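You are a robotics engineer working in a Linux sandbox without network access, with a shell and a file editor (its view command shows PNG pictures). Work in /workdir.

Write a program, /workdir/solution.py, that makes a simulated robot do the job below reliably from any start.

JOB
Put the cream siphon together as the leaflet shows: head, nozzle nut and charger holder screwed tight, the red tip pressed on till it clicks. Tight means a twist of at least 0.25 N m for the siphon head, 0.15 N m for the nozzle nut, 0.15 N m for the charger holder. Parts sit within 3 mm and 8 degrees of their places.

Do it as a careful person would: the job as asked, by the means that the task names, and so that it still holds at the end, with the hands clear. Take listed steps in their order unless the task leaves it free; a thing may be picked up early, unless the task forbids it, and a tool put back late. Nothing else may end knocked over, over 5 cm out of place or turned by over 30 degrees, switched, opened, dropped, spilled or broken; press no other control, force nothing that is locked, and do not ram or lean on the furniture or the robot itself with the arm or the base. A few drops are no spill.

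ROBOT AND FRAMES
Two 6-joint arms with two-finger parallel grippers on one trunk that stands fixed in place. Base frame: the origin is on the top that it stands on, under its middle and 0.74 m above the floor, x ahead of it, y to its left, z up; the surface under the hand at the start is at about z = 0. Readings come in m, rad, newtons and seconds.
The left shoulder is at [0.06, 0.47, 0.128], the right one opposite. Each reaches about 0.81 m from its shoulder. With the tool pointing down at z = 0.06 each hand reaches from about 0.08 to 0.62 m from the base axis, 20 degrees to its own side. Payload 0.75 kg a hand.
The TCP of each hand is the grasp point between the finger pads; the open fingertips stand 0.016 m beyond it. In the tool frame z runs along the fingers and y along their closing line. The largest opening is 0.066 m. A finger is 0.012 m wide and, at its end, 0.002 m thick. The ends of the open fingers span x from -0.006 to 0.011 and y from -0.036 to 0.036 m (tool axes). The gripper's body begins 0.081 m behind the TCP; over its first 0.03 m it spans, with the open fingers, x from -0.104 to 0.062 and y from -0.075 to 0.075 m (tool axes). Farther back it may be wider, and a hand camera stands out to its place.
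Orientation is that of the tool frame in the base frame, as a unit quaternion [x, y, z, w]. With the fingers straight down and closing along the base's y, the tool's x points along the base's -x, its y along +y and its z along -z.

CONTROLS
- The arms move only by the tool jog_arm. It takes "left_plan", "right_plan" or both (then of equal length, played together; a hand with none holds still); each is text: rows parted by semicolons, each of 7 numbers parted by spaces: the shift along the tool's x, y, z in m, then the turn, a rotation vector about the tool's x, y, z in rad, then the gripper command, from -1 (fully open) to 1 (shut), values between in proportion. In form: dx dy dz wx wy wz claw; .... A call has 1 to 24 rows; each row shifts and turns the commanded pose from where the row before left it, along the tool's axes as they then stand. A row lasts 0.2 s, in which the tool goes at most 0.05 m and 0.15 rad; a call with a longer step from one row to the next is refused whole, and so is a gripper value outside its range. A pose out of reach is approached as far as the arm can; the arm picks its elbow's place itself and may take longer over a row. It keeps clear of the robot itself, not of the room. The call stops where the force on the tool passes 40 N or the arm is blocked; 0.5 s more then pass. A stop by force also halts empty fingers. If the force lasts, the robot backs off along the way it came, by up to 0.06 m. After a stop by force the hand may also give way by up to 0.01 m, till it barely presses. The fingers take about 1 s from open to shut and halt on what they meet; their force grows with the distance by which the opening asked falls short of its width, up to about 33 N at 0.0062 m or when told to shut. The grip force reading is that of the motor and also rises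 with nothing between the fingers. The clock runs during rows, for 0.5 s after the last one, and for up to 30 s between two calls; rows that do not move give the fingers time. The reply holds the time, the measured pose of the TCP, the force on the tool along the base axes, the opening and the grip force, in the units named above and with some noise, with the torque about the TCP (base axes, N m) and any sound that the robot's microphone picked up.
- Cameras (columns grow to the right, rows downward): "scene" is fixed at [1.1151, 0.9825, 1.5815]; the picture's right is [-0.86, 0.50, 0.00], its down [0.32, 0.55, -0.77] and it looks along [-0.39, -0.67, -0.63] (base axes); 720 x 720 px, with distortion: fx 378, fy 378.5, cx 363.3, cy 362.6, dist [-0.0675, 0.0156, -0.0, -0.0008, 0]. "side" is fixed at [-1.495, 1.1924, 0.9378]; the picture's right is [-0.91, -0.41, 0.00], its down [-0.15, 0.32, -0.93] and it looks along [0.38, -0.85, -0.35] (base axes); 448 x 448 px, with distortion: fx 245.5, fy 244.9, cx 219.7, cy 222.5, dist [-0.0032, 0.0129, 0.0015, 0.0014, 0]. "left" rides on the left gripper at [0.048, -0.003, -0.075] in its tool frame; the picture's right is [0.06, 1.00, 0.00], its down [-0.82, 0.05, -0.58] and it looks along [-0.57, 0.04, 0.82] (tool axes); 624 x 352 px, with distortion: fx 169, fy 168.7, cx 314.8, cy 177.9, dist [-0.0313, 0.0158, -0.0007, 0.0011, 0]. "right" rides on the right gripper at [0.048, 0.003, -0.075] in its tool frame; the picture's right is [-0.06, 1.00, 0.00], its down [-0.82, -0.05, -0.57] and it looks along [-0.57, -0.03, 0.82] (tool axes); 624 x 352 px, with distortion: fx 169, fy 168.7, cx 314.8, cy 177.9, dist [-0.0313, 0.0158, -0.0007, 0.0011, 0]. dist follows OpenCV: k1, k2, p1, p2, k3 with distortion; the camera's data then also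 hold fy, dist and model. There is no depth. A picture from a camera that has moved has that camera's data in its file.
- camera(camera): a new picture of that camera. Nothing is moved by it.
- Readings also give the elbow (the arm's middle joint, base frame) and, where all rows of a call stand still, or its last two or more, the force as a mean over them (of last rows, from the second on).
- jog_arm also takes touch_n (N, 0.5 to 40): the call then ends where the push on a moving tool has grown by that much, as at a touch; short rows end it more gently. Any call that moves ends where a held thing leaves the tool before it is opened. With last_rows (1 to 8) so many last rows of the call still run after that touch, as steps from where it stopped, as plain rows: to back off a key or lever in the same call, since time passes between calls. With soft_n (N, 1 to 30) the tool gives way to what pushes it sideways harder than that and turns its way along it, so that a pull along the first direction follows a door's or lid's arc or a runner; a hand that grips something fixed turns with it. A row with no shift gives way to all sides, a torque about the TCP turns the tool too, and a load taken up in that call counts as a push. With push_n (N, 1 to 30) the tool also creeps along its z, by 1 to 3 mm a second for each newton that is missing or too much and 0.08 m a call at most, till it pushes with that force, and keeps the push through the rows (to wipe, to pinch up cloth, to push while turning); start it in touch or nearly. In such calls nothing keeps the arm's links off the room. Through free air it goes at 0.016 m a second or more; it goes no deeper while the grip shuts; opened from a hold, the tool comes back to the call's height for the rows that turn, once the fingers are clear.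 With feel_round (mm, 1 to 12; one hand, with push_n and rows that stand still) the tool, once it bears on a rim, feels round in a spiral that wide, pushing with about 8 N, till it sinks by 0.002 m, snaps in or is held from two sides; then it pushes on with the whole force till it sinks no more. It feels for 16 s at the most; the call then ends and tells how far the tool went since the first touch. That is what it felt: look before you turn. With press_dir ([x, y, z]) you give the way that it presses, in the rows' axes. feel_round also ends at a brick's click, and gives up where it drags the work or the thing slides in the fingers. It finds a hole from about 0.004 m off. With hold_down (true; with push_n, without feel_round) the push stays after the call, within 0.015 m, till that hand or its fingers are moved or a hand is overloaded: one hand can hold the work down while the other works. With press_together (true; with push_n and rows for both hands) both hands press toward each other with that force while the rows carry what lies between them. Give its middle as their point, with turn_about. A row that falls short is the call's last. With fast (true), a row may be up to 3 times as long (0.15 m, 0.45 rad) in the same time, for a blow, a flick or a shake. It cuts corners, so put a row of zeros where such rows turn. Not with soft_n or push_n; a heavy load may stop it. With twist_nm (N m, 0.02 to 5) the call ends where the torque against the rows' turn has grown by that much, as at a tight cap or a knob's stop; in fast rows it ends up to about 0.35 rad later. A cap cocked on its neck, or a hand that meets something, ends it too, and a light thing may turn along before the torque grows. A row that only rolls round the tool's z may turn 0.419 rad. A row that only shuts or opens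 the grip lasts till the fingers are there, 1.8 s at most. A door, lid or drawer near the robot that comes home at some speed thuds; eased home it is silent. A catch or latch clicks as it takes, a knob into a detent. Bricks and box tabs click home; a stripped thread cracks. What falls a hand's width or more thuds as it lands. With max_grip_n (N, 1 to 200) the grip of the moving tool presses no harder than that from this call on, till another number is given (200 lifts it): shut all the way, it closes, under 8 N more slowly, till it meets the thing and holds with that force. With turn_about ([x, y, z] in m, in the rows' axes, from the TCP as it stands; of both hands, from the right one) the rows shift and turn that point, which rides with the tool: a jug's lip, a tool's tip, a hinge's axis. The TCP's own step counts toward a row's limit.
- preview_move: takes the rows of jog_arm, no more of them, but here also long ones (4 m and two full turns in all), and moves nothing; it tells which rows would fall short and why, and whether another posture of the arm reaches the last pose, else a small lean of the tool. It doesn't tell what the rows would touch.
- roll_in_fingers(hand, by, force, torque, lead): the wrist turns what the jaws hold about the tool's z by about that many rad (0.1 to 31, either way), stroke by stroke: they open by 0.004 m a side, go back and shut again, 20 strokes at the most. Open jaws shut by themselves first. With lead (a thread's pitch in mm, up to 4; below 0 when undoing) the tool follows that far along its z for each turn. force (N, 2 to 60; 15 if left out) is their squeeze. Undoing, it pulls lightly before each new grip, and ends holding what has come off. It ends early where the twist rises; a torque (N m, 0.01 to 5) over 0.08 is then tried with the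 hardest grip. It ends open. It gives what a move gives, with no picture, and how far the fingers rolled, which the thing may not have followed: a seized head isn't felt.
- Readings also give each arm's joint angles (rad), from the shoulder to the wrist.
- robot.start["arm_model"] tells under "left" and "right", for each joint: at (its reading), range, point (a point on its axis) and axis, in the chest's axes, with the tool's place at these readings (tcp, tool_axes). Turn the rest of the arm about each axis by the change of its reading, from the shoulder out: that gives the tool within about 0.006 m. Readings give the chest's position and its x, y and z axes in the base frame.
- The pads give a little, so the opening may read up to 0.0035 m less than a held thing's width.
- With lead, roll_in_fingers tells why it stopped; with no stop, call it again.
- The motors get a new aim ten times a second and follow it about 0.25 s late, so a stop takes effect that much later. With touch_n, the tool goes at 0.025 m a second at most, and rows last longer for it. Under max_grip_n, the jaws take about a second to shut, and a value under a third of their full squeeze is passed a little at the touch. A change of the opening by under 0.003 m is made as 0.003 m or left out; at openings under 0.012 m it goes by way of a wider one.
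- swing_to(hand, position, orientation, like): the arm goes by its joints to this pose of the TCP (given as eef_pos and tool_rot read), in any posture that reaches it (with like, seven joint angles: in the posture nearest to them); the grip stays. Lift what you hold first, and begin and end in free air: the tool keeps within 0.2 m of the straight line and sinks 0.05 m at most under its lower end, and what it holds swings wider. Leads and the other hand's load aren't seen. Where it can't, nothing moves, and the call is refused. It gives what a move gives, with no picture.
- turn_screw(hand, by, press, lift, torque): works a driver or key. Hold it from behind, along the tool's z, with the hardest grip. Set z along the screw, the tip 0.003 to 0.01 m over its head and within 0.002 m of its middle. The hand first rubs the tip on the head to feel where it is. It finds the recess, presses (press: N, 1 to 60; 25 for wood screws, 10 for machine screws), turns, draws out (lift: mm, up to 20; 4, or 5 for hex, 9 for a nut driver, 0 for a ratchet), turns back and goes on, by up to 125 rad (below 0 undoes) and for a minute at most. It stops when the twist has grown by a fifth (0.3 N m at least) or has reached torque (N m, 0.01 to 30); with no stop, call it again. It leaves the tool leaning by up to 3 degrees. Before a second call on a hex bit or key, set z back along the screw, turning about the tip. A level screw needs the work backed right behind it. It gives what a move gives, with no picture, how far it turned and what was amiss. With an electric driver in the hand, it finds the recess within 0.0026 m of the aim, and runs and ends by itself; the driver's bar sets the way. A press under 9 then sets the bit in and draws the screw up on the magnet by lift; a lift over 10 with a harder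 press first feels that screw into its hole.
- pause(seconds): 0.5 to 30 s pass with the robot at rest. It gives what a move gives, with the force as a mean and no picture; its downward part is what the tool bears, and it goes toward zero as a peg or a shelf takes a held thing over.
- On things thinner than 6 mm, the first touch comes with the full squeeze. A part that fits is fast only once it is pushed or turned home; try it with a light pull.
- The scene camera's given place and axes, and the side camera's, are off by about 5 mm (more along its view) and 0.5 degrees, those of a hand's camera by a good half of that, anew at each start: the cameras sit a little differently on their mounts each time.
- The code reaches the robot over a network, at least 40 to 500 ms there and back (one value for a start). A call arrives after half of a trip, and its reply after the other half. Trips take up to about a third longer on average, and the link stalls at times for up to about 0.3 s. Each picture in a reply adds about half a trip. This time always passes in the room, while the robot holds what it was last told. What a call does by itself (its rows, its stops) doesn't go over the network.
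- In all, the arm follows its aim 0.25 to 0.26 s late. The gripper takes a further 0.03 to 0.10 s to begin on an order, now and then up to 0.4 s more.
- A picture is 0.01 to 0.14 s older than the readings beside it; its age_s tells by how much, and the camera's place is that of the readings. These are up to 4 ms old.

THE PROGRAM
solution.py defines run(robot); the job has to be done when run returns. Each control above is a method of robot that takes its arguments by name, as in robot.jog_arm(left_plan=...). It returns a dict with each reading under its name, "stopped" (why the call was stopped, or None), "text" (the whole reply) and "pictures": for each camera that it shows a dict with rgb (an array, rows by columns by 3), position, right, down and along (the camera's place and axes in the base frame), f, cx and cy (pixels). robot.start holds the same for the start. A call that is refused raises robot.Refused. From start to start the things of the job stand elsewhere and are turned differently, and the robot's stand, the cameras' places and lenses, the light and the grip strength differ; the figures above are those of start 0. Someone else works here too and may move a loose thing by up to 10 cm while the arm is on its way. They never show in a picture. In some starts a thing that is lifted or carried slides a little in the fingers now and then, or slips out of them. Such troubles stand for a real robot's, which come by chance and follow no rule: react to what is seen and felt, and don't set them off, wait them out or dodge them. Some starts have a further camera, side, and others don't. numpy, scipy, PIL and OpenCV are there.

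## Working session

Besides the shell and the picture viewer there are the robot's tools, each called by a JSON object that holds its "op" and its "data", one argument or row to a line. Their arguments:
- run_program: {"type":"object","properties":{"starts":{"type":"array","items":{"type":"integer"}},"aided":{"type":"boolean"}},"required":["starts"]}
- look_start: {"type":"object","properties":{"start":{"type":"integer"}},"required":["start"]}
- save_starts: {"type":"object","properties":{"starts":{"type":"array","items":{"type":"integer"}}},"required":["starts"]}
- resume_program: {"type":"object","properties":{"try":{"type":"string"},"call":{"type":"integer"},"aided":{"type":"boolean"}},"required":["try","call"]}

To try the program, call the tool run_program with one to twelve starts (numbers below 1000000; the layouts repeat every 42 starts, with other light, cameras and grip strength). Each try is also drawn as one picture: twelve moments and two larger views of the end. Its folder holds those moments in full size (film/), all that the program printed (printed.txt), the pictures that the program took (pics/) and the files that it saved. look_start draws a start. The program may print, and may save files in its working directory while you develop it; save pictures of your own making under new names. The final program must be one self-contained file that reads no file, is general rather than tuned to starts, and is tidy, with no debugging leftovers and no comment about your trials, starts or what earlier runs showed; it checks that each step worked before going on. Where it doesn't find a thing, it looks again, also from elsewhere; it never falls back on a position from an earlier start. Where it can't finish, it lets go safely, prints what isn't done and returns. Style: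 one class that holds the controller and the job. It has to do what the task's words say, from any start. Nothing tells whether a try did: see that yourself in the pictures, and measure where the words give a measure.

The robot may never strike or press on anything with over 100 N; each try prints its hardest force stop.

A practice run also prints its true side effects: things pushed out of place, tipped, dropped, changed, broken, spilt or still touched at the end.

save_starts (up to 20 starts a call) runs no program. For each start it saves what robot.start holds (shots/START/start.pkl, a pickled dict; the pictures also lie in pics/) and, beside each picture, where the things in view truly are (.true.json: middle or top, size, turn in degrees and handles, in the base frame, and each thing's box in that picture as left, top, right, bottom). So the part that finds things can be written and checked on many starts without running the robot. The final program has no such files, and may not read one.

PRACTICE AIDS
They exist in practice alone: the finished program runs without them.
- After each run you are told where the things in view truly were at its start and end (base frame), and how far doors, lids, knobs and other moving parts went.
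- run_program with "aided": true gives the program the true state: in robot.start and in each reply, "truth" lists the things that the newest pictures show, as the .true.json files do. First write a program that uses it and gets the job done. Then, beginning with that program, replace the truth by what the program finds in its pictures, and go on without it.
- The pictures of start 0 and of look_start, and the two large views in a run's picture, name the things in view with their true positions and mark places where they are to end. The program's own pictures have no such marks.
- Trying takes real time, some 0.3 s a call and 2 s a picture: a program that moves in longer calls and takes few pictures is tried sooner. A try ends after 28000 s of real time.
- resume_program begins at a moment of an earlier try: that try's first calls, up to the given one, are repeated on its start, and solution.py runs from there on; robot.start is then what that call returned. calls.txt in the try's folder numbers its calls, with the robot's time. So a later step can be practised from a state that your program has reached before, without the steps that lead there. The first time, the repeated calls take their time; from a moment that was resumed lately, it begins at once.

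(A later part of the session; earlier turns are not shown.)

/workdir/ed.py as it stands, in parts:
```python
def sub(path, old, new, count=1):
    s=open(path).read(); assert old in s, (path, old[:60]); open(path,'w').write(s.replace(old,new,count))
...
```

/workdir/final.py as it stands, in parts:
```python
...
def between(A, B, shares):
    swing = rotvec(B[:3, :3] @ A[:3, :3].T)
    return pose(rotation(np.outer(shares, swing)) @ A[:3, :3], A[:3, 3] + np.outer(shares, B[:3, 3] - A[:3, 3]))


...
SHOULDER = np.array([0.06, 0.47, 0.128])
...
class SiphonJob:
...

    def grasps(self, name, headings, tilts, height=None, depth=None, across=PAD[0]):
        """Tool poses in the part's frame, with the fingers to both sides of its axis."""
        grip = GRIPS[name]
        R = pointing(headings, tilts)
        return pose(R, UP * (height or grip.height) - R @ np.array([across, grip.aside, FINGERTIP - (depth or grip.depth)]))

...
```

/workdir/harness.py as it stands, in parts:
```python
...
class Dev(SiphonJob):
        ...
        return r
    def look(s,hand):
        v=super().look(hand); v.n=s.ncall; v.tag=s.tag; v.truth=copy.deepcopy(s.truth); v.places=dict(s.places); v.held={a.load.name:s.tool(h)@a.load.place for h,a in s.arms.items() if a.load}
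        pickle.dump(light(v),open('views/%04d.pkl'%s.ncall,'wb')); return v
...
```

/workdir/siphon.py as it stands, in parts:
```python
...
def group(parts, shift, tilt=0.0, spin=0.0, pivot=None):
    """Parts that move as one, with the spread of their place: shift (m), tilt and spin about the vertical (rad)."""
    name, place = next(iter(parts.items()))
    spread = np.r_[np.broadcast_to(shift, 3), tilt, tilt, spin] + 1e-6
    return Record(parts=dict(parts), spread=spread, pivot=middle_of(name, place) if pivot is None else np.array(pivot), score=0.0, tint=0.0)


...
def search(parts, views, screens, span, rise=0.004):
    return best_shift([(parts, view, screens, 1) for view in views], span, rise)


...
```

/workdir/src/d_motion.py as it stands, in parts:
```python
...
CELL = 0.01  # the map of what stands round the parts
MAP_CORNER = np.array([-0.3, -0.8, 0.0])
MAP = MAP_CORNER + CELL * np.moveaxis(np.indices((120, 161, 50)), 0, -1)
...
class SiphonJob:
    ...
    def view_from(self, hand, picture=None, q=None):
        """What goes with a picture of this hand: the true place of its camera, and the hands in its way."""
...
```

```bash
cd /workdir && sed -n 1720,2070p solution.py; cat /sys/fs/cgroup/memory/memory.max_usage_in_bytes /sys/fs/cgroup/memory/memory.oom_control 2>/dev/null
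```

```text
                easy = (arm.aim, arm.play)
        if behind >= 0.003:
            self.send(hand, [easy[0]])
            arm.play = easy[1]
        return -height

    def work_spot(self):
        """A free place for the bottle, where one hand can screw from above while the other holds the bottle; and the former hand."""
        spots, free = self.free_spots(*self.built)
        reaches = length(spots[:, None, :2] - SHOULDER[:2] * [(1, 1), (1, -1)])
        near, far, moves = reaches.min(1), reaches.max(1), length((spots - self.places["bottle"][:3, 3])[:, :2])
        cost = 20 * (near - 0.42).clip(0) + 12 * (far - 0.58).clip(0) + 15 * (0.12 - free).clip(0) + 10 * (0.2 - spots[:, 0]).clip(0)
        cost += np.where((free < 0.06) | (near > 0.455), np.inf, moves + 0.4 * (moves > 0))
        best = (np.inf,)
        for i in np.argsort(cost)[:60]:
            hand = list(self.arms)[reaches[i].argmin()]
            total = cost[i] + self.holds(OTHER[hand], pose(p=spots[i]))[2].min() if cost[i] < best[0] - 1.0 else np.inf
            if total < best[0] - 0.1:
                best = min(best, (total + 2 * self.hindered(spots[i]), i, hand))
        if len(best) == 1:
            raise self.Trouble("there is no free place to work at")
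        return spots[best[1]], best[2]

    def hindered(self, spot):
        """How many of the parts near a spot will be hard to take once the siphon stands there."""
        near = [name for name, place in self.without(*self.built).items() if name in SEATS and length(middle_of(name, place) - spot) < 0.17]
        top = pose(p=spot + (HEIGHT["siphon"] + 0.01) * UP)
        return sum(not self.best_grasp(name, {**self.without(name, *self.built), "siphon": pose(p=spot)}, top) for name in near)

    def holds(self, hand, place):
        """Grasps round the bottle's body that leave the other hand room above, with their readings and costs."""
        headings = np.linspace(-np.pi, np.pi, 48, endpoint=False)
        grasps = np.vstack([self.grasps("bottle", headings, tilt, 0.095, 0.013) for tilt in (1.25, 1.4, 1.55, -1.1, -1.3, -1.5)])
        ways = place @ grasps[:, None] @ pose(p=np.outer([-0.06, -0.03, 0], UP))
        return (grasps, *self.rank(hand, ways, WIDEST, {**self.without(*self.built), "sweep": place}))

    def withdraw(self, hand, back=APPROACH):
        """Opens the fingers, if they are shut, and draws them back."""
        arm = self.arms[hand]
        if arm.grip == 1:
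            self.set_grip(hand, arm.opening + 0.012, max_grip_n=200)
        goal = self.tool(hand) @ pose(p=(0, 0, -back))
        self.glide(hand, goal, 0.006)
        self.settle(hand, goal, 0.005, rise=0.006)
        arm.strained = True

    def let_go(self, hand):
        arm = self.arms[hand]
        self.places[arm.load.name] = self.tool(hand) @ arm.load.place
        arm.load = None
        self.withdraw(hand)

    # ------------------------------------------------------------ screwing and pressing

    def hold_bottle(self, hand):
        self.rest(OTHER[hand])
        grasps, q, cost = self.holds(hand, self.places["bottle"])
        if np.isinf(cost.min()):
            raise self.Trouble("the bottle cannot be held where it stands")
        self.set_grip(hand, WIDEST, max_grip_n=200)
        self.travel(hand, q[cost.argmin(), 0])
        for back in (0.035, 0.0):
            self.refit_built([self.look(hand)])
            goal = self.regrasp("bottle", grasps[cost.argmin()], self.tool(hand)) @ pose(p=(0, 0, -back))
            self.glide(hand, goal, 0.006)
            self.settle(hand, goal, 0.001, rise=0.003)
        self.close_on(hand, "bottle", 200)

    def leave_bottle(self, hand):
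        self.withdraw(hand, 0.06)
        if not self.plan(hand, self.rest_angles(hand)):
            self.rest(OTHER[hand])
        self.rest(hand)

    def from_above(self, name, roll, across=0.0):
        """The turner's pose on the part's axis, with its last joint about at this roll and its fingers beside what is in their way."""
        drive, place = DRIVES[name], self.places[name]
        tools = place @ self.grasps(name, np.linspace(-np.pi, np.pi, 120, endpoint=False), 0.0, drive.height, drive.depth, across)
        rolls = -SIDE[self.turner] * self.angles(self.turner, tools)[:, 0, 5]
        cost = np.abs(rolls - roll) + 9 * (np.abs(rolls) > 2.85)
        if name in ("head", "tip"):
            cost += 9 * (np.abs(tools[:, :3, 0] @ place[:3, 0]) < 0.8)
        if np.isnan(cost).all():
            raise self.Trouble(f"the {name} cannot be reached from above")
        return tools[np.nanargmin(cost)]

    def rolled(self):
        return -SIDE[self.turner] * self.arms[self.turner].q[5]

    def roll(self, angle, step, **options):
        """Turns the turner's last joint alone; positive angles tighten."""
        count = int(abs(angle) / step) + 1
        return self.send(self.turner, list(self.arms[self.turner].aim @ pose(turn(2, angle * np.arange(1, count + 1) / count))), **options)

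    def drive(self, name, angle, step, **options):
        """Turns the gripped part on its thread, and books how far it went."""
        start = self.rolled()
        reply = self.roll(angle, step, **options)
        angle = self.rolled() - start
        self.built[name] = max(SEATS[name].home, self.built[name] - DRIVES[name].pitch * angle / (2 * np.pi))
        self.stand(self.places["bottle"] @ pose(turn(2, -angle * (name == "head"))))
        if self.arms[self.turner].opening < 0.6 * GRIPS[name].width:
            raise self.Trouble(f"the fingers slid off the {name}")
        return reply

    def twist(self, reply):
        """The torque against the turner's tightening."""
        arm = self.arms[self.turner]
        return -chain(arm.side, arm.q)[0][:3, 2] @ reply[self.turner + "_moment"]

    def hold_and_hover(self, name, roll):
        """One hand takes hold of the bottle, and the other opens over the part."""
        self.hold_bottle(OTHER[self.turner])
        self.set_grip(self.turner, GRIPS[name].width + 0.013, max_grip_n=200)
        goal = self.angles(self.turner, shifted(self.from_above(name, roll), APPROACH * UP))[0]
        if np.isnan(goal).any():
            raise self.Trouble(f"the {name} cannot be reached from above")
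        self.travel(self.turner, goal)

    def reach_round(self, name, heights, across=0.0):
        """Lowers the turner on the part's axis by these heights, looking anew before each."""
        for up in heights:
            self.refit_built([self.look(self.turner)], np.arange(-3, 4) * 0.3 if name == "head" and up else (0.0,))
            goal = shifted(self.from_above(name, self.rolled(), across), up * UP)
            self.glide(self.turner, goal, 0.007)
            self.settle(self.turner, goal, 0.002 if up else 0.0008, UP * (FINGERTIP - DRIVES[name].depth), 0.004 if up else 0.0015)

    def loosen_grip(self, name):
        self.set_grip(self.turner, GRIPS[name].width + 0.011, max_grip_n=200)

    def turn_back(self, name, roll, across=0.0):
        """Lets go of the part, turns the wrist back to this roll and reaches round the part again."""
        hand, lift = self.turner, DRIVES[name].lift
        if lift:
            self.withdraw(hand, lift)
        else:
            self.loosen_grip(name)
        self.roll(-SIDE[hand] * self.angles(hand, self.from_above(name, roll))[0, 5] - self.rolled(), 0.41)
        self.reach_round(name, (0.02, 0) if lift else (0,), across)

    def wrench(self, name, friction):
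        """Grips hard and turns on in small steps, till the twist is well over tight or the fingers slide. Returns the twists felt."""
        arm, tight = self.arms[self.turner], DRIVES[name].tight
        self.close_on(self.turner, name, 200)
        width, felt = arm.opening, [0.0]
        while len(felt) <= 10 and self.rolled() < 2.85 and felt[-1] < tight + SURPLUS:
            reply = self.drive(name, 0.06, 0.04)
            felt.append(self.twist(reply) - friction)
            if reply["stopped"] or arm.opening < width - 0.001 or max(felt) > max(tight, felt[-1] + 0.09):
                break
        return felt

    def tighten(self, name, friction):
        """Twists the part home, with a fresh grip whenever the fingers slide. Tells whether it came tight."""
        tight, peaks = DRIVES[name].tight, []
        while True:
            if self.rolled() > 2.3 or (peaks and DRIVES[name].lift):
                self.turn_back(name, 0.8, 0.002)
            elif not DRIVES[name].lift:
                self.loosen_grip(name)
                self.reach_round(name, (0,), 0.002)
            felt = self.wrench(name, friction)
            peaks.append(max(felt))
            if peaks[-1] > tight + SURPLUS or sum(peak > tight + 0.45 * SURPLUS for peak in peaks) == 3:
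                return True
            if len(peaks) == 6 or (len(felt) > 10 and peaks[-1] < 0.07):
                return max(peaks) > tight + 0.25 * SURPLUS

    def screw(self, name):
        """Screws a part that lies on its thread tight, stroke by stroke."""
        hand, drive, seat = self.turner, DRIVES[name], SEATS[name]
        self.hold_and_hover(name, -STROKE - 0.2)
        idle, snags = [self.twist(self.roll(0.1, 0.05)) for _ in range(2)], 0
        self.reach_round(name, (0.02, 0))
        for _ in range(11):
            self.close_on(hand, name, drive.squeeze)
            self.driven.add(name)
            self.glide(hand, shifted(self.tool(hand), -0.002 * UP))
            reply = self.drive(name, STROKE - 0.05 - self.rolled(), 0.25, twist_nm=0.1)
            if not reply["stopped"]:
                idle.append(self.twist(reply))
            elif self.built[name] > (seat.loose + seat.home) / 2 and snags < 2:
                snags += 1
                self.drive(name, -min(1.5, self.rolled() + 2.85), 0.2)
            elif self.tighten(name, np.clip(np.median(idle), 0.0, 0.2)):
                return
            self.turn_back(name, -STROKE)
        raise self.Trouble(f"the {name} does not come tight")

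    def press(self, name):
        """Presses a part straight down till it clicks."""
        hand, arm = self.turner, self.arms[self.turner]
        self.hold_and_hover(name, 0.0)
        self.reach_round(name, (0.02, 0))
        self.close_on(hand, name, 200)
        self.driven.add(name)
        start, self.sounds, clicked = self.tool(hand), [], 0
        for _ in range(18):
            sunk = start[2, 3] - self.tool(hand)[2, 3]
            self.glide(hand, shifted(start, -(sunk + 0.003) * UP), 0.002)
            clicked += any("snap" in sound or "click" in sound for sound in self.sounds)
            if clicked > 2 or arm.push > (26 if clicked else 33) or sunk > 0.016:
                break
        self.send(hand, [chain(arm.side, arm.q)[0]])

    # ------------------------------------------------------------ the steps

    def place_bottle(self):
        """Stands the bottle where both hands can work on it."""
        self.find_siphon()
        spot, self.turner = self.work_spot()
        if length((spot - self.places["bottle"][:3, 3])[:2]) > 0.001:
            ground = pose(p=spot)
            hand = self.take("bottle", ground, 0.0)
            self.bring(hand, ground, 0.0)
            for height in (0.02, 0.008):
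                self.glance(hand)
                self.lower(hand, ground, height, 0.002)
            self.sink(hand, ground, 0.02, 6.0)
            self.let_go(hand)
            self.find_siphon()
            if length(self.places["bottle"][:3, 3] - spot) > 0.02:
                raise self.Trouble("the bottle does not stand where it was put")

    def watch(self, hand, name, placed=False):
        """Sets the other hand's camera to see the held part and its mouth from the side, clear of the way down."""
        arm, watcher, mouth = self.arms[hand], OTHER[hand], self.seat(name)
        stations = [self.over(hand, mouth, 0.0), self.over(hand, mouth, -SEATS[name].depth)]
        ahead = np.array([nearest(q, arm.q) for q in self.angles(hand, np.array(stations + [stations[1] @ pose(p=-APPROACH * UP)]))])
        arm.ahead = ahead[np.isfinite(ahead).all(1)]
        try:
            if not placed or self.clearance(watcher, self.arms[watcher].q, things={})[0] < 0.012:
                marks = apply(mouth, np.outer([-0.015, 0, 0.018], UP))
                unlike = [self.view_from(hand).camera[:3, 3], mouth[:3, 3] + np.cross(self.tool(hand)[:3, 1], UP)]
                if not any(self.look_at(watcher, shown, 0.11, (0.15, 0.6), unlike) for shown in (marks, marks[:2])):
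                    raise self.Trouble(f"the seat of the {name} cannot be watched")
        finally:
            arm.ahead = ahead[:0]

    def line_up(self, hand, name):
        """Brings the held part just over its mouth, till the pictures show it in line. If that takes long, it is watched from elsewhere."""
        for count, allowed in enumerate(np.array([0.5, 0.5, 0.5, 0.7, 0.9, 0.9, 1.2, 1.5]) * MM * (1 if name == "piston" else 1.4)):
            self.sight(hand)
            mouth = self.seat(name)
            *aside, height = self.offset(hand, mouth)
            if length(aside) < allowed and height < 0.006:
                return mouth
            self.watch(hand, name, placed=count != 4)
            high = height > 0.014 or length(aside) > 0.004
            self.lower(hand, mouth, 0.01 if high else 0.0035, 0.002 if high else 0.8 * allowed)
        raise self.Trouble(f"the {name} does not come in line with its seat")

    def slid_past(self, hand, name):
        """Whether a part that goes only a little way on has gone down beside its mouth."""
        if name not in ("nut", "charger", "tip"):
            return False
        self.sight(hand)
        return length(self.offset(hand, self.seat(name))[:2]) > 0.0035

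    def draw_back(self, hand, name, peck):
        """Lifts a part that did not go on for another try. The gasket is also turned a little, as it may catch in one position."""
        lifted = shifted(self.tool(hand), (0.009 - self.offset(hand, self.seat(name))[2]) * UP)
        self.glide(hand, lifted, 0.004)
        if name == "gasket":
            self.glide(hand, about(self.seat(name)[:3, 3], 0.06 * (2 + peck % 4) * (-1) ** peck * UP) @ lifted, 0.004)
        self.watch(hand, name, placed=peck % 3 != 1)

    def put_on(self, name):
        """Takes a part up and sets it on its seat, while the other hand watches from the side."""
        seat = SEATS[name]
        if not self.on_siphon(name):
            self.locate(name)
        hand = self.take(name, self.seat(name), seat.depth)
        self.driven.discard(name)
        self.bring(hand, self.seat(name), seat.depth)
        self.watch(hand, name)
        for peck in range(8 if name in ("gasket", "piston") else 4):
            aside = 0.0006 * (peck > 1) * turn(2, 2.4 * peck)[0]
            depth = self.sink(hand, shifted(self.line_up(hand, name), aside), seat.depth, seat.push)
            if depth > seat.entered and not self.slid_past(hand, name):
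                break
            self.draw_back(hand, name, peck)
        else:
            raise self.Trouble(f"the {name} does not go onto its seat")
        self.let_go(hand)
        if np.isinf(self.inspect(name, [self.look(hand), self.look(OTHER[hand])])):
            raise self.Trouble(f"the {name} does not sit right")

    def assemble(self, name):
        """One step of the leaflet."""
        if name == "bottle":
            return self.place_bottle()
        if name not in self.built:
            self.put_on(name)
        if name in DRIVES:
            (self.press if name == "tip" else self.screw)(name)
            self.withdraw(self.turner, 0.045)
            self.leave_bottle(OTHER[self.turner])
            if self.inspect(name) > 0.0022:
                raise self.Trouble(f"the {name} is not home")
        self.built[name] = SEATS[name].home
        self.stand(self.places["bottle"])

    def clear_hands(self):
        """Puts down what is held, lets go of what is gripped, and takes both hands out of the way."""
        hands = sorted(self.arms, key=lambda hand: (bool(self.arms[hand].load), -self.tool(hand)[2, 3]))
        for hand in hands * 2:
            arm = self.arms[hand]
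            with suppress(self.Trouble, self.robot.Refused):
                if arm.load:
                    self.put_aside(hand)
                elif arm.grip == 1 or self.clearance(hand, arm.q)[0] < 0.004:
                    self.withdraw(hand, 0.05)
            with suppress(self.Trouble, self.robot.Refused):
                self.rest(hand)

    def achieve(self, name):
        """Tries a step till it has worked, looking at how things stand after each trouble."""
        lost = 0
        for attempt in range(ATTEMPTS):
            try:
                if any(arm.load for arm in self.arms.values()):
                    raise self.Trouble("what a hand holds could not be put down")
                if attempt % 3 == 2:
                    self.seek([other for other in LOOKS if other not in self.built and not self.on_siphon(other)], self.survey())
                if attempt and name in SEATS:
                    self.find_siphon()
                    if name not in self.places or self.on_siphon(name):
                        self.inspect(name)
                self.assemble(name)
                return True
            except (self.Trouble, self.robot.Refused) as trouble:
                print(f"{name}: {trouble}")
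                lost += isinstance(trouble, self.Lost)
                if lost == 2:
                    break
            finally:
                self.clear_hands()
        return False

    def run(self):
        steps = ["bottle", *SEATS]
        if self.take_stock() or self.take_stock():
            while steps and self.achieve(steps[0]):
                steps.pop(0)
        print("Not done: " + ", ".join(steps) if steps else "The siphon is put together.")


def run(robot):
    SiphonJob(robot).run()
4007657472
oom_kill_disable 0
under_oom 0
oom_kill 0
```

```bash
cd /workdir && ls runs/031_start16/pics | wc -l; ls runs/031_start16/views | wc -l; cat runs/031_start16/pics/004_left.json; echo; ls shots | head -50 | tr '\n' ' '; cat dev_solution.py; cat strip.py; python - <<'E'
import pickle
c=pickle.load(open('runs/031_start16/calls.pkl','rb'))
print(len(c)); print(c[0][1],c[0][3].keys()); print([x[1] for x in c[:6]]); print([ (k,v) for k,v in c[2][3].items() if k!='truth'])
E
```

```text
358
175
{"position": [0.2598, 0.4478, 0.3227], "right": [0.5865, 0.8013, 0.118], "down": [0.1931, -0.2797, 0.9405], "along": [0.7866, -0.5288, -0.3188], "f": 169.0, "cx": 314.8, "cy": 177.9, "fy": 168.7, "dist": [-0.0313, 0.0158, -0.0007, 0.0011, 0], "model": "radial", "age_s": 0.047}
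0 1 10 11 12 13 14 15 16 17 18 19 2 20 21 22 23 24 25 26 27 28 29 3 30 31 32 33 34 35 36 37 38 39 4 5 6 7 8 9 import sys; sys.path.insert(0,'/workdir')
from harness import *
def run(robot):
    j=Job(robot); j.tag='survey'; j.guarded(j.run)
"""builds the final solution from siphon.py: drops the notes, and reports unused names"""
import ast,sys,re
src=open('/workdir/siphon.py').read(); lines=src.split('\n'); tree=ast.parse(src); drop=set()
for n in ast.walk(tree):
    if isinstance(n,ast.Expr) and isinstance(n.value,ast.Call) and isinstance(n.value.func,ast.Attribute) and n.value.func.attr in ('note','note_fit'):
        drop|=set(range(n.lineno-1,n.end_lineno))
    if isinstance(n,ast.FunctionDef) and n.name in ('note','note_fit'): drop|=set(range(n.lineno-1,n.end_lineno))
out='\n'.join(l for i,l in enumerate(lines) if i not in drop)
out=re.sub(r'\n{4,}','\n\n\n',out).rstrip()+'\n'
tree=ast.parse(out)
for f in ast.walk(tree):
    if isinstance(f,ast.FunctionDef):
        st={n.id for n in ast.walk(f) if isinstance(n,ast.Name) and isinstance(n.ctx,ast.Store)}|{a.arg for a in f.args.args}
        ld={n.id for n in ast.walk(f) if isinstance(n,ast.Name) and isinstance(n.ctx,ast.Load)}
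        if st-ld-{'_'}: print('unused in',f.name,st-ld-{'_'})
loads={n.id for n in ast.walk(tree) if isinstance(n,ast.Name) and isinstance(n.ctx,ast.Load)}|{n.attr for n in ast.walk(tree) if isinstance(n,ast.Attribute) and isinstance(n.ctx,ast.Load)}
defs={n.name for n in ast.walk(tree) if isinstance(n,(ast.FunctionDef,ast.ClassDef))}|{t.id for n in tree.body if isinstance(n,ast.Assign) for t in ast.walk(n) if isinstance(t,ast.Name) and isinstance(t.ctx,ast.Store)}
defs|={n.attr for n in ast.walk(tree) if isinstance(n,ast.Attribute) and isinstance(n.ctx,ast.Store)}|{(a.asname or a.name) for n in tree.body if isinstance(n,(ast.Import,ast.ImportFrom)) for a in n.names}
defs|={k.arg for n in ast.walk(tree) if isinstance(n,ast.Call) and getattr(n.func,'id','')=='Record' for k in n.keywords if k.arg}
print('never read:',defs-loads-{'__init__'})
print(len(out.split('\n')),'lines, longest',max(map(len,out.split('\n'))))
open(sys.argv[1] if len(sys.argv)>1 else '/workdir/final.py','w').write(out)
753
jog_arm dict_keys(['stopped', 'text', 'time', 'left_eef_pos', 'left_tool_rot', 'left_ft_force', 'left_moment', 'left_grip_width', 'left_grip_force', 'left_joint angles', 'left_elbow', 'right_eef_pos', 'right_tool_rot', 'right_ft_force', 'right_moment', 'right_grip_width', 'right_grip_force', 'right_joint angles', 'right_elbow', "right joints allow a turn about the tool's z of", 'chest position', 'chest axes', 'truth'])
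['jog_arm', 'jog_arm', 'camera', 'jog_arm', 'camera', 'jog_arm']
[('stopped', None), ('text', 'taken'), ('taken', '')]
```

```bash
cd /workdir && grep -n "smooth\|\.rgb\|\.maps\|MAP\b\|MAP\[" src/*.py | cut -c1-200; ls runs/031_start16
```

```text
src/b_parts.py:234:    drawn = sample(view.smooth.mean(2), project(view.lens, np.eye(4), rays_at(grid)))
src/c_fit.py:40:    colours = sum(sample(view.smooth, line + k * along[:, None]) for k in (-1.0, 0.0, 1.0)) / 3
src/c_fit.py:115:    if "edges" not in view.maps:
src/c_fit.py:116:        gx, gy = (cv2.Sobel(view.smooth, cv2.CV_32F, *order, scale=0.125) for order in ((1, 0), (0, 1)))
src/c_fit.py:120:        view.maps["edges"] = np.float16([cv2.GaussianBlur(np.float32(np.maximum(m, 0) ** 2 + 0.5 * np.minimum(m, 0)), (0, 0), 0.7) for m in maps])
src/c_fit.py:121:    return view.maps["edges"]
src/c_seek.py:19:    return np.log(sample(view.smooth, project(view.lens, view.camera, points)) + 5)[in_sight(view, points)]
src/c_seek.py:24:    if "tints" not in view.maps:
src/c_seek.py:25:        colours = np.log(view.smooth + 5) - np.float32(wood)
src/c_seek.py:33:        view.maps["tints"] = np.uint8(255 * np.dstack([
src/c_seek.py:38:    return view.maps["tints"]
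src/c_seek.py:54:    smooth = ndimage.gaussian_filter(shares, 0.7 * size / SPOT)
src/c_seek.py:55:    return smooth - ndimage.grey_opening(smooth, 2 * int(2.2 * size / SPOT + 2) + 1)
src/c_seek.py:66:        turned = cv2.warpAffine(shares, warp, (size, size), flags=cv2.WARP_INVERSE_MAP | cv2.INTER_LINEAR, borderMode=cv2.BORDER_REPLICATE)
src/c_seek.py:131:            end, flank = (np.median(sample(view.smooth, project(view.lens, view.camera, lines)), (-2, -1)).min() + 3 for lines in (disc, flanks))
src/d_motion.py:5:MAP = MAP_CORNER + CELL * np.moveaxis(np.indices((120, 161, 50)), 0, -1)
src/d_motion.py:6:MAP_X, MAP_Y = MAP[:, :, 0, 0], MAP[:, :, 0, 1]
src/d_motion.py:168:        z = MAP[0, 0, :, 2]
src/d_motion.py:340:            view.rgb = np.ascontiguousarray(picture["rgb"], np.uint8)
src/d_motion.py:341:            view.smooth = cv2.GaussianBlur(255 * (np.float32(view.rgb) / 255) ** 0.75, (0, 0), 0.6)
src/e_see.py:102:        self.field = np.minimum(self.field, np.float32(from_leaflet(MAP)))
calls.pkl
calls.txt
cp_before_bottle.pkl
cp_before_charger.pkl
cp_before_gasket.pkl
cp_before_head.pkl
cp_before_holder.pkl
cp_before_nut.pkl
cp_before_piston.pkl
cp_before_tip.pkl
cp_on_head.pkl
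cp_on_holder.pkl
cp_on_nut.pkl
cp_on_tip.pkl
film
film.png
log.txt
pics
printed.txt
solution.py
views
```

```bash
cd /workdir && cp -r src src_v7 && cat ed.py && sed -n 1,10p src/d_motion.py && sed -n 164,174p src/d_motion.py && sed -n 330,346p src/d_motion.py && sed -n 1,30p src/e_see.py && sed -n 84,104p src/e_see.py && sed -n 110,136p src/c_fit.py; grep -n "take_stock" -A12 src/d_motion.py | head -30
```

```text
def sub(path, old, new, count=1):
    s=open(path).read(); assert old in s, (path, old[:60]); open(path,'w').write(s.replace(old,new,count))
def between(path, a, b, new):
    s=open(path).read(); i=s.index(a); k=s.index(b,i) if b else len(s); open(path,'w').write(s[:i]+new+s[k:])
# ---------------------------------------------------------------- the job

CELL = 0.01  # the map of what stands round the parts
MAP_CORNER = np.array([-0.3, -0.8, 0.0])
MAP = MAP_CORNER + CELL * np.moveaxis(np.indices((120, 161, 50)), 0, -1)
MAP_X, MAP_Y = MAP[:, :, 0, 0], MAP[:, :, 0, 1]
BOARD, BOARD_SIZE = 0.01, np.array([0.5, 0.28])  # the parts lie on the table or on a board this thick and large
NEST = np.array([0.1245, 0.067, 0.0])  # the board has a round nest about here and one opposite
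LEAFLET = (0.42, 0.27)  # its width and height
FOUND, SURE = 0.38, 0.52  # the shares of an outline that must lie on edges
    # ------------------------------------------------------------ keeping clear

    def set_relief(self, heights):
        """Makes the distance map from the heights of what stands on the table, and from the robot's trunk."""
        z = MAP[0, 0, :, 2]
        trunk = np.hypot(MAP_X[..., None] + 0.25 * (z - 0.1).clip(0), MAP_Y[..., None]) < np.where(z < 0.1, 0.05, 0.03)
        feet = np.hypot(MAP_X - SHOULDER[0], np.abs(MAP_Y) - SHOULDER[1])[..., None] < np.where(z < 0.03, 0.11, 0.095) * (z < 0.15)
        self.field = np.float32(CELL * (ndimage.distance_transform_edt(~(trunk | feet | (z < heights[..., None]))) - 0.5))

    def from_relief(self, points):
        return ndimage.map_coordinates(self.field, np.moveaxis((points - MAP_CORNER) / CELL, -1, 0), order=1, mode="nearest")

    # ------------------------------------------------------------ seeing

    def view_from(self, hand, picture=None, q=None):
        """What goes with a picture of this hand: the true place of its camera, and the hands in its way."""
        arm = self.arms[hand]
        view = Record(hand=hand, lens=arm.lens, maps={}, readings={h: a.q for h, a in self.arms.items()},
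                      hulls={h: hand_hulls(a.opening + 0.002 * bool(a.load), h != hand) for h, a in self.arms.items()})
        if picture:
            arm.q = nearest(postures(arm.side, picture_pose(picture) @ invert(arm.mount)), arm.q)
            view.rgb = np.ascontiguousarray(picture["rgb"], np.uint8)
            view.smooth = cv2.GaussianBlur(255 * (np.float32(view.rgb) / 255) ** 0.75, (0, 0), 0.6)
        view.readings[hand] = arm.q if q is None else q
        return self.place_view(view)

    def place_view(self, view):
        tools = {h: true_tool(a.side, a.errors, view.readings[h]) for h, a in self.arms.items()}
    def take_stock(self):
        """Calibrates the arms, and finds the board, the parts and what stands round them. Tells whether that worked."""
        try:
            views = self.survey()
            self.read_room(views, self.calibrate(views))
        except (self.Trouble, self.robot.Refused) as trouble:
            print(f"first look: {trouble}")
            return False
        return True

    def read_room(self, views, points):
        self.woods = {hand: np.median(np.vstack([table_colours(view) for view in views if view.hand == hand]), 0) for hand in self.arms}
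        tints = votes(views, self.woods, SPOTS + BOARD * UP)
        self.board = board_pose(tints["board"])
        self.set_relief(np.zeros(MAP_X.shape))
        self.seek(LOOKS, views)
        for name, side in (("nest", 1), ("other nest", -1)):
            found = self.match(name, apply(self.board, side * NEST), views)
            self.places.update(found.parts if found else {})
        gap = np.median([lowest(name, place) - BOARD * (self.past_board(middle_of(name, place)) < 0) for name, place in self.places.items()] + [0])
        self.note("gap", gap)
        self.places = moved(self.places, pose(p=-gap * UP))
        for arm in self.arms.values():
            arm.errors[12:15] -= gap * UP
        self.map_room(points - gap * UP, tints["green"] > 0.3)

    def best_views(self, views, point, count, things):
        """The nearest pictures in which nothing hides the point."""
        def cost(view):
            line = point + np.outer(np.linspace(0, 1, 60), view.camera[:3, 3] - point)

    def map_room(self, points, cloth):
        """Takes what stands higher than the board, and is no part, for an obstacle."""
        points = points[(points[:, 2] > 0.04) & (points[:, 2] < 0.3)]
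        for name, place in self.places.items():
            points = points[distance_to(name, place, points) > 0.025]
        for hand in self.arms:
            (centres,), radii = self.balls(hand, self.rest_angles(hand))
            points = points[(length(points[:, None] - centres) - radii).min(1) > 0.03]
        points = points[(length(points[:, :2]) > 0.1) & (length(np.abs(points[:, :2]) - SHOULDER[:2]) > 0.15)]
        from_leaflet = self.leaflet(points)
        points = points[from_leaflet(points) > 0.025]
        heights = np.zeros(MAP_X.shape)
        heights[tuple(np.round((SPOTS[cloth] - MAP_CORNER) / CELL).astype(int).T[:2])] = 0.08
        for x, y, z in points[cKDTree(points).query_ball_point(points, 0.04, return_length=True) >= 3]:
            near = np.hypot(MAP_X - x, MAP_Y - y) < 0.02
            heights[near] = np.maximum(heights[near], z + 0.01)
        self.set_relief(ndimage.grey_closing(heights, 9))
        self.field = np.minimum(self.field, np.float32(from_leaflet(MAP)))
        self.note("relief", len(points))

    return max(fits, key=lambda groups: sum(g.score + 0.3 * g.tint for g in groups) + lead * (groups is fits[0]))


def edge_maps(view):
    """For eight directions, how plainly an edge runs across that direction at each pixel."""
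    if "edges" not in view.maps:
        gx, gy = (cv2.Sobel(view.smooth, cv2.CV_32F, *order, scale=0.125) for order in ((1, 0), (0, 1)))
        xx, xy, yy = (gx * gx).sum(2), (gx * gy).sum(2), (gy * gy).sum(2)
        doubled = np.arange(8)[:, None, None] * np.pi / 4
        maps = ((xx - yy) * np.cos(doubled) + 2 * xy * np.sin(doubled)) / (xx + yy + 4.0 ** 2)
        view.maps["edges"] = np.float16([cv2.GaussianBlur(np.float32(np.maximum(m, 0) ** 2 + 0.5 * np.minimum(m, 0)), (0, 0), 0.7) for m in maps])
    return view.maps["edges"]


def sweep(view, points, tangents, weights, reach):
    """How well an outline meets the picture's edges when shifted by up to reach pixels each way."""
    total = np.zeros((2 * reach + 1, 2 * reach + 1), np.float32)
    pixels = project(view.lens, view.camera, points)
    along = project(view.lens, view.camera, points + 1e-4 * tangents) - pixels
    directions = np.round(np.arctan2(along[:, 0], -along[:, 1]) * 8 / np.pi).astype(int) % 8
    maps = np.pad(edge_maps(view), ((0, 0), (reach, reach), (reach, reach)))
    for (x, y), direction, weight in zip(np.round(pixels).astype(int), directions, weights):
        total += np.float32(weight) * maps[direction, y:y + 2 * reach + 1, x:x + 2 * reach + 1]
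    return total / (weights.sum() + 10)


def best_shift(trials, span, rise):
```

```bash
cd /workdir && python - <<'E'
from ed import *
sub('src/d_motion.py','''MAP = MAP_CORNER + CELL * np.moveaxis(np.indices((120, 161, 50)), 0, -1)
MAP_X, MAP_Y = MAP[:, :, 0, 0], MAP[:, :, 0, 1]
''','''MAP_X, MAP_Y = MAP_CORNER[:2, None, None] + CELL * np.indices((120, 161))
MAP_Z = CELL * np.arange(50)
''')
sub('src/d_motion.py','''        z = MAP[0, 0, :, 2]
''','''        z = MAP_Z
''')
sub('src/d_motion.py','''            view.rgb = np.ascontiguousarray(picture["rgb"], np.uint8)
            view.smooth = cv2.GaussianBlur(255 * (np.float32(view.rgb) / 255) ** 0.75, (0, 0), 0.6)
''','''            view.smooth = cv2.GaussianBlur(255 * (np.ascontiguousarray(picture["rgb"], np.float32) / 255) ** 0.75, (0, 0), 0.6)
''')
sub('src/e_see.py','''        self.field = np.minimum(self.field, np.float32(from_leaflet(MAP)))
''','''        for level, z in enumerate(MAP_Z):
            self.field[..., level] = np.minimum(self.field[..., level], from_leaflet(np.dstack([MAP_X, MAP_Y, np.full_like(MAP_X, z)])))
''')
sub('src/e_see.py','''    def best_views(self, views,''','''    @staticmethod
    def best_views(views,''')
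between('src/c_fit.py','''    """For eight directions, how plainly''','''    return view.maps["edges"]''','''    """For eight directions, how plainly an edge runs across that direction at each pixel, in hundredths."""
    if "edges" not in view.maps:
        gx, gy = (cv2.Sobel(view.smooth, cv2.CV_32F, *order, scale=0.125) for order in ((1, 0), (0, 1)))
        xx, xy, yy = (gx * gx).sum(2), (gx * gy).sum(2), (gy * gy).sum(2)
        view.maps["edges"] = np.empty((8, *xx.shape), np.int8)
        for i, doubled in enumerate(np.float32(np.arange(8) * np.pi / 4)):
            along = ((xx - yy) * np.cos(doubled) + 2 * xy * np.sin(doubled)) / (xx + yy + 4.0 ** 2)
            view.maps["edges"][i] = np.round(100 * cv2.GaussianBlur(np.maximum(along, 0) ** 2 + 0.5 * np.minimum(along, 0), (0, 0), 0.7))
''')
sub('src/c_fit.py','return total / (weights.sum() + 10)','return total / (100 * (weights.sum() + 10))')
import glob
for f in glob.glob('src/*.py'):
    if 'def grasps(self, ' in open(f).read(): sub(f,'    def grasps(self, ','    @staticmethod\n    def grasps(')
sub('harness.py','''    def look(s,hand):''','''    def view_from(s,hand,picture=None,q=None):
        v=super().view_from(hand,picture,q)
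        if picture: v.rgb=np.ascontiguousarray(picture['rgb'],np.uint8)
        return v
    def look(s,hand):''')
E
./build.sh && python strip.py /workdir/final.py && python mem.py final.py 031_16 v
```

```text
never read: set()
2073 lines, longest 156
import anon 53 rss 99 peak 103
init anon 74 rss 121 peak 158
views 22 anon 119 rss 169 peak 169
calibrate anon 198 rss 252 peak 252 12.837246912000001
set_relief anon 221 rss 277 peak 332
seek anon 268 rss 325 peak 332
set_relief anon 267 rss 325 peak 369
map_room anon 267 rss 325 peak 369
031_16 anon 267 rss 325 peak 369 | after anon 267 rss 325 peak 369 cpu 20.7 diff mm {'tip': 0.0, 'gasket': 0.0, 'holder': 0.0, 'bottle': 0.0, 'head': 0.0, 'piston': 0.0, 'charger': 0.0, 'nut': 0.0, 'nest': 0.0, 'other nest': 0.0} set() field 1.27734785e-11
```

```bash
cd /workdir && python - <<'E'
from ed import *
between('src/d_motion.py','''        z = MAP_Z
''','''    def from_relief''','''        from_feet, levels = np.hypot(MAP_X - SHOULDER[0], np.abs(MAP_Y) - SHOULDER[1]), []
        for z in MAP_Z:
            trunk = np.hypot(MAP_X + 0.25 * max(z - 0.1, 0), MAP_Y) < (0.05 if z < 0.1 else 0.03)
            feet = from_feet < (0.11 if z < 0.03 else 0.095) * (z < 0.15)
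            levels.append(CELL * ndimage.distance_transform_edt(~(trunk | feet | (z < heights))))
        squares = np.float32(levels) ** 2
        self.field = np.sqrt(np.dstack([(squares + np.float32(MAP_Z - z)[:, None, None] ** 2).min(0) for z in MAP_Z])) - CELL / 2

''')
E
./build.sh && python strip.py /workdir/final.py && python mem.py final.py 031_16 v; for s in 5 25 34 35 36 37; do echo 031_$s; done | xargs -P2 -n1 python mem.py final.py
```

```text
never read: set()
2076 lines, longest 156
import anon 52 rss 99 peak 103
init anon 73 rss 120 peak 120
views 22 anon 120 rss 170 peak 170
calibrate anon 132 rss 186 peak 231 12.265254421
set_relief anon 213 rss 269 peak 282
seek anon 231 rss 288 peak 314
set_relief anon 231 rss 289 peak 314
map_room anon 231 rss 289 peak 314
031_16 anon 231 rss 289 peak 314 | after anon 231 rss 289 peak 314 cpu 20.2 diff mm {'tip': 0.0, 'gasket': 0.0, 'holder': 0.0, 'bottle': 0.0, 'head': 0.0, 'piston': 0.0, 'charger': 0.0, 'nut': 0.0, 'nest': 0.0, 'other nest': 0.0} set() field 2.3195022e-10
031_5 anon 259 rss 317 peak 317 | after anon 238 rss 296 peak 316 cpu 22.1 diff mm {'tip': 0.0, 'gasket': 0.0, 'holder': 0.0, 'bottle': 0.0, 'head': 0.0, 'piston': 0.0, 'charger': 0.0, 'nut': 0.0, 'nest': 0.0, 'other nest': 0.0} set() field 2.2787908e-10
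031_25 anon 249 rss 307 peak 307 | after anon 206 rss 264 peak 307 cpu 28.7 diff mm {'tip': 0.0, 'gasket': 0.0, 'holder': 0.0, 'bottle': 0.0, 'head': 0.0, 'piston': 0.0, 'charger': 0.0, 'nut': 0.0, 'nest': 0.0, 'other nest': 0.0} set() field 2.2228595e-10
031_35 anon 232 rss 289 peak 311 | after anon 232 rss 289 peak 311 cpu 28.5 diff mm {'tip': 0.0, 'gasket': 0.0, 'holder': 0.0, 'bottle': 0.0, 'head': 0.0, 'piston': 0.0, 'charger': 0.0, 'nut': 0.0, 'nest': 0.0, 'other nest': 0.0} set() field 2.1220092e-10
031_34 anon 256 rss 314 peak 314 | after anon 222 rss 280 peak 314 cpu 37.5 diff mm {'tip': 0.0, 'gasket': 0.0, 'holder': 0.0, 'bottle': 0.0, 'head': 0.0, 'piston': 0.0, 'charger': 0.0, 'nut': 0.0, 'nest': 0.0, 'other nest': 0.0} set() field 2.1950121e-10
031_36 anon 232 rss 290 peak 312 | after anon 215 rss 273 peak 312 cpu 29.8 diff mm {'tip': 0.0, 'gasket': 0.0, 'holder': 0.0, 'bottle': 0.0, 'head': 0.0, 'piston': 0.0, 'charger': 0.0, 'nut': 0.0, 'nest': 0.0, 'other nest': 0.0} set() field 2.293609e-10
031_37 anon 230 rss 287 peak 312 | after anon 230 rss 287 peak 312 cpu 26.2 diff mm {'tip': 0.0, 'gasket': 0.0, 'holder': 0.0, 'bottle': 0.0, 'head': 0.0, 'piston': 0.0, 'charger': 0.0, 'nut': 0.0, 'nest': 0.0, 'other nest': 0.0} set() field 2.3096769e-10
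```

```bash
cd /workdir && cat seg.sh; ./seg.sh 031_start34 345 405 170 | head -70; grep -h wrench runs/031_start{5,16,25,34}/log.txt | cut -c1-150
```

```text
#!/bin/bash
# seg.sh run from to [width]: log lines between two call numbers
awk -v a=$2 -v b=$3 '{n=substr($1,2)+0} n>=a && n<=b' runs/$1/log.txt | grep -v "${SKIP:-settle}" | sed -E 's/ cpu[0-9]+\]/]/; s/([0-9]\.[0-9]{2})[0-9]{2}([] ])/\1\2/g; s/  +/ /g' | cut -c1-${4:-190}
[346 651s] fit nut 0.60 [ 0.009 -0.01 0.01] top 0.59 [-0.183 0.28 -0.03] eye [-0.59 -1.65 1.21] tint 1 
[346 651s] offset [-0.08 -0.25 3.41] [0.00 0.00]
[347 654s] sink [-0.90 0.141 3.06] 2.464 4.651 6
[348 655s] sink [-0.98 0.16 2.85] 5.155 4.651 7.6
[349 656s] sunk -2.855
[352 658s] fit nut 0.61 [-0.06 -0.05 0.08] top 0.58 [ 0.33 0.01 -0.00] eye [-0.19 -1.51 1.15] tint 1 
[352 658s] offset [-1.07 1.17 6.46] [0.00 0.00]
[355 663s] lowered 3.5 [-0.425 -0.24 4.95]
[357 663s] fit nut 0.61 [-0.28 -0.04 0.084 ] top 0.57 [-0.26 -0.05 -0.11] eye [-0.36 -1.56 1.10] tint 1 
[357 663s] offset [-0.432 -0.357 5.06] [-0.00 0.00]
[358 667s] sink [-0.99 -0.14 3.183 ] 0.17 4.662 2.9
[359 668s] sink [-0.41 -0.33 3.07] 3.009 4.662 4.9
[360 669s] sink [-0.63 -0.19 2.96] 5.845 4.662 12
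[361 670s] sunk -2.966
[367 680s] fit nut 0.53 [-0.34 0.03 0.135 ] top 0.57 [0.62 0.42 0.35] eye [-0.83 -1.146 1.88] tint 1 
[367 680s] offset [-0.49 -0.31 5.64] [0.004 0.00]
[368 683s] sink [-0.31 -0.10 4.01] 0.552 4.657 -1.7
[369 684s] sink [-0.47 0.03 2.97] 1.991 4.657 2.4
[370 686s] sink [-0.53 -0.12 2.92] 4.912 4.657 6.1
[371 686s] sunk -2.922
[374 688s] fit nut 0.59 [ 0.40 0.11 -0.088 ] top 0.59 [-0.37 -0.25 -0.11] eye [-1.38 -1.34 1.97] tint 1 
[374 688s] offset [ 2.25 -0.34 6.11] [ 0.001 -0.00]
[380 697s] lowered 3.5 [-0.11 0.54 3.49]
[382 697s] fit nut 0.57 [ 0.238 0.17 -0.13] top 0.57 [-1.79 -1.82 -0.44] eye [-3.73 -3.00 2.24] tint 1 
[382 697s] offset [ 2.90 -0.41 4.00] [-0.00 -0.00]
[390 709s] lowered 3.5 [0.14 0.70 4.20]
[392 709s] fit nut 0.53 [-0.68 -0.296 0.215 ] top 0.57 [1.69 1.60 0.24] eye [-1.57 -1.47 1.97] tint 1 
[392 709s] offset [-2.77 1.58 4.238 ] [0.00 0.00]
[396 716s] lowered 3.5 [0.19 0.13 3.43]
[398 716s] fit nut 0.55 [0.17 0.01 0.00] top 0.58 [-0.12 -0.13 -0.07] eye [-1.87 -1.68 2.13] tint 1 
[398 716s] offset [ 0.43 -0.04 3.75] [-0.00 -0.00]
[399 720s] sink [0.58 0.545 3.38] 2.453 4.653 4.4
[400 721s] sink [0.05 0.52 3.26] 5.265 4.653 5.8
[401 722s] sunk -3.262
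[402 723s] TROUBLE the nut does not go onto its seat
[238 417s cpu39]    wrench 0.569 [0.41] -0.21 0.0588 0.0588
[421 720s cpu58]    wrench 1.908 [0.11 0.1  0.11 0.11 0.17 0.15 0.14 0.19 0.24 0.25] -0.19 0.021 0.021
[430 729s cpu58]    wrench 2.066 [0.27 0.24 0.31] -0.27 0.021 0.021
[630 1051s cpu78]    wrench 2.576 [0.21 0.25 0.28 0.28 0.3  0.39] -0.29 0.0249 0.0249
[259 432s cpu45]    wrench 1.222 [0.52] -0.43 0.0582 0.0582
[446 713s cpu62]    wrench 1.866 [0.08 0.11 0.11 0.13 0.17 0.17 0.15 0.21 0.21 0.19] -0.19 0.0211 0.0211
[461 727s cpu63]    wrench 2.466 [0.21 0.22 0.2  0.27 0.21 0.28 0.22 0.27 0.25 0.26] -0.22 0.0211 0.0218
[474 740s cpu63]    wrench 1.108 [ 0.06 -0.    0.15  0.25  0.32] -0.24 0.0218 0.0211
[649 1020s cpu82]    wrench 2.059 [0.24 0.26 0.32] -0.24 0.025 0.025
[270 471s cpu47]    wrench 1.888 [0.31 0.45] -0.39 0.0584 0.0584
[432 720s cpu67]    wrench 1.986 [0.12 0.11 0.11 0.13 0.14 0.11 0.15 0.17 0.2  0.18] -0.27 0.0211 0.0212
[448 736s cpu67]    wrench 2.347 [0.24 0.25 0.24 0.29 0.3  0.31] -0.33 0.0212 0.0214
[631 1022s cpu88]    wrench 2.419 [0.22 0.27 0.29 0.36] -0.28 0.0248 0.0248
[240 458s cpu45]    wrench 1.728 [0.56] -0.48 0.0584 0.0584
[549 984s cpu83]    wrench 1.934 [0.09 0.1  0.15 0.1  0.19 0.2  0.18 0.22 0.21 0.23] -0.24 0.0211 0.0211
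[558 995s cpu84]    wrench 2.028 [0.24 0.3 ] -0.26 0.0211 0.0211
[740 1314s cpu102]    wrench 1.047 [0.25 0.18 0.19 0.1 ] -0.19 0.0257 0.0251
[749 1324s cpu102]    wrench 1.342 [0.23 0.24 0.28 0.29 0.36] -0.23 0.0251 0.0248
```

```bash
cd /workdir && grep -n 'note("   wrench\|note("wrench\|wrench"' src/*.py; python - <<'E'
import glob,re
for f in sorted(glob.glob('runs/03[01]_start*/log.txt')):
    tag=None; out={}
    for l in open(f):
        m=re.search(r'CHECKPOINT on_(\w+)',l)
        if m: tag=m.group(1)
        m=re.search(r'wrench (\S+) \[(.*)\] (\S+)',l)
        if m: out.setdefault(tag,[]).append('%.2f/%s(%d)'%(max(map(float,m.group(2).split())),m.group(3),len(m.group(2).split())))
    print(f.split('/')[1],out)
E
./seg.sh 031_start5 222 242 200
```

```text
src/g_screw.py:100:        self.note("   wrench", self.rolled(), np.round(felt[1:], 2), reply[OTHER[self.turner] + "_moment"][2] if felt[1:] else "", width, arm.opening)
030_start17 {'head': ['0.53/-0.4(4)'], 'nut': ['0.27/-0.17(10)', '0.22/-0.18(10)', '0.24/-0.11(3)'], 'holder': ['0.31/-0.23(5)']}
030_start20 {'head': ['0.42/-0.39(1)'], 'nut': ['0.23/-0.18(10)', '0.23/-0.13(9)', '0.26/-0.24(10)'], 'holder': ['0.36/-0.34(5)']}
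030_start23 {'head': ['0.43/-0.33(1)'], 'nut': ['0.20/-0.14(10)', '0.29/-0.2(10)', '0.24/-0.18(4)', '0.32/-0.22(5)'], 'holder': ['0.40/-0.35(5)']}
030_start25 {'head': ['0.49/-0.39(2)'], 'nut': ['0.25/-0.22(10)', '0.30/-0.29(3)'], 'holder': ['0.30/-0.27(4)']}
030_start26 {'head': ['0.44/-0.37(3)'], 'nut': ['0.27/-0.19(10)', '0.33/-0.27(5)'], 'holder': ['0.33/-0.31(4)']}
030_start27 {'head': ['0.43/-0.41(2)'], 'nut': ['0.22/-0.16(10)', '0.30/-0.26(5)'], 'holder': ['0.51/-0.46(8)']}
030_start28 {'head': ['0.50/-0.37(2)'], 'nut': ['0.22/-0.16(10)', '0.30/-0.26(7)'], 'holder': ['0.38/-0.31(5)']}
030_start29 {'head': ['0.43/-0.45(2)'], 'nut': ['0.16/-0.03(7)', '0.17/-0.13(8)', '0.34/-0.31(7)'], 'holder': ['0.37/-0.33(5)']}
030_start30 {'head': ['0.53/-0.49(1)'], 'nut': ['0.23/-0.13(10)', '0.30/-0.27(8)'], 'holder': ['0.32/-0.24(4)']}
030_start31 {'head': ['0.47/-0.5(1)'], 'nut': ['0.21/-0.17(10)', '0.25/-0.15(8)', '0.32/-0.29(8)'], 'holder': ['0.30/-0.28(3)']}
030_start32 {'head': ['0.13/-0.2(10)', '0.06/-0.08(10)', '0.45/-0.58(2)'], 'nut': ['0.23/-0.18(10)', '0.33/-0.24(3)'], 'holder': ['0.41/-0.37(5)']}
030_start33 {'head': ['0.45/-0.42(3)'], 'nut': ['0.27/-0.23(10)', '0.33/-0.32(3)', '0.30/-0.21(5)'], 'holder': ['0.36/-0.28(4)']}
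031_start16 {'head': ['0.52/-0.43(1)'], 'nut': ['0.21/-0.19(10)', '0.28/-0.22(10)', '0.32/-0.24(5)'], 'holder': ['0.32/-0.24(3)']}
031_start25 {'head': ['0.45/-0.39(2)'], 'nut': ['0.20/-0.27(10)', '0.31/-0.33(6)'], 'holder': ['0.36/-0.28(4)']}
031_start34 {'head': ['0.56/-0.48(1)'], 'nut': ['0.23/-0.24(10)', '0.30/-0.26(2)'], 'holder': ['0.25/-0.19(4)', '0.36/-0.23(5)']}
031_start35 {'head': ['0.54/-0.49(3)'], 'nut': ['0.20/-0.16(10)', '0.27/-0.25(10)', '0.24/-0.27(10)', '0.27/-0.14(4)'], 'holder': ['0.39/-0.46(5)']}
031_start36 {'head': ['0.41/-0.34(1)'], 'nut': ['0.33/0(9)'], 'holder': ['0.34/-0.2(5)']}
031_start37 {'head': ['0.61/-0.52(2)'], 'nut': ['0.23/-0.23(10)', '0.31/-0.32(3)'], 'holder': ['0.40/-0.27(5)']}
031_start38 {'head': ['0.49/-0.29(2)'], 'nut': ['0.24/-0.23(10)', '0.32/-0.27(9)'], 'holder': ['0.47/-0.44(5)']}
031_start39 {'head': ['0.55/-0.51(2)'], 'nut': ['0.21/-0.18(10)', '0.25/-0.21(7)', '0.28/-0.3(9)', '0.31/-0.31(6)'], 'holder': ['0.34/-0.2(4)']}
031_start5 {'head': ['0.41/-0.21(1)'], 'nut': ['0.25/-0.19(10)', '0.31/-0.27(3)'], 'holder': ['0.39/-0.29(6)']}
031_start65 {'head': ['0.55/-0.5(2)'], 'nut': ['0.22/-0.09(10)', '0.31/-0.3(7)'], 'holder': ['0.31/-0.3(4)']}
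031_start72 {'head': ['0.45/-0.41(1)'], 'nut': ['0.21/-0.21(10)', '0.31/-0.23(3)'], 'holder': ['0.47/-0.43(5)']}
031_start75 {'head': ['0.41/-0.36(3)'], 'nut': ['0.16/-0.21(10)', '0.30/-0.35(8)'], 'holder': ['0.37/-0.3(5)']}
[223 393s] refit built 0.65 [ 0.49 0.78 -0.58] 0.01356
[225 395s] refit built 0.61 [-0.214 0.02 0.29] 0.006997
[227 398s] width head 0.0594
[229 405s] STOPPED jog_arm stopped in row 18 (left hand): the torque grew by the amount asked; the commanded pose is now the measured one
[229 405s] stroke 2.484 left 0 -0.08645 0.09 [0.05 0.03 0.02 0.04 0.03]
[233 410s] refit built 0.63 [ 1.38 -1.20 -0.09] 0.05994
[235 412s] refit built 0.62 [-0.11 -0.27 -0.02] -0.001238
[237 416s] width head 0.0588
[238 417s] wrench 0.569 [0.41] -0.21 0.05 0.0588
```

```bash
cd /workdir && cp final.py solution.py && python -c "import solution"
```

```text
(no output)
```

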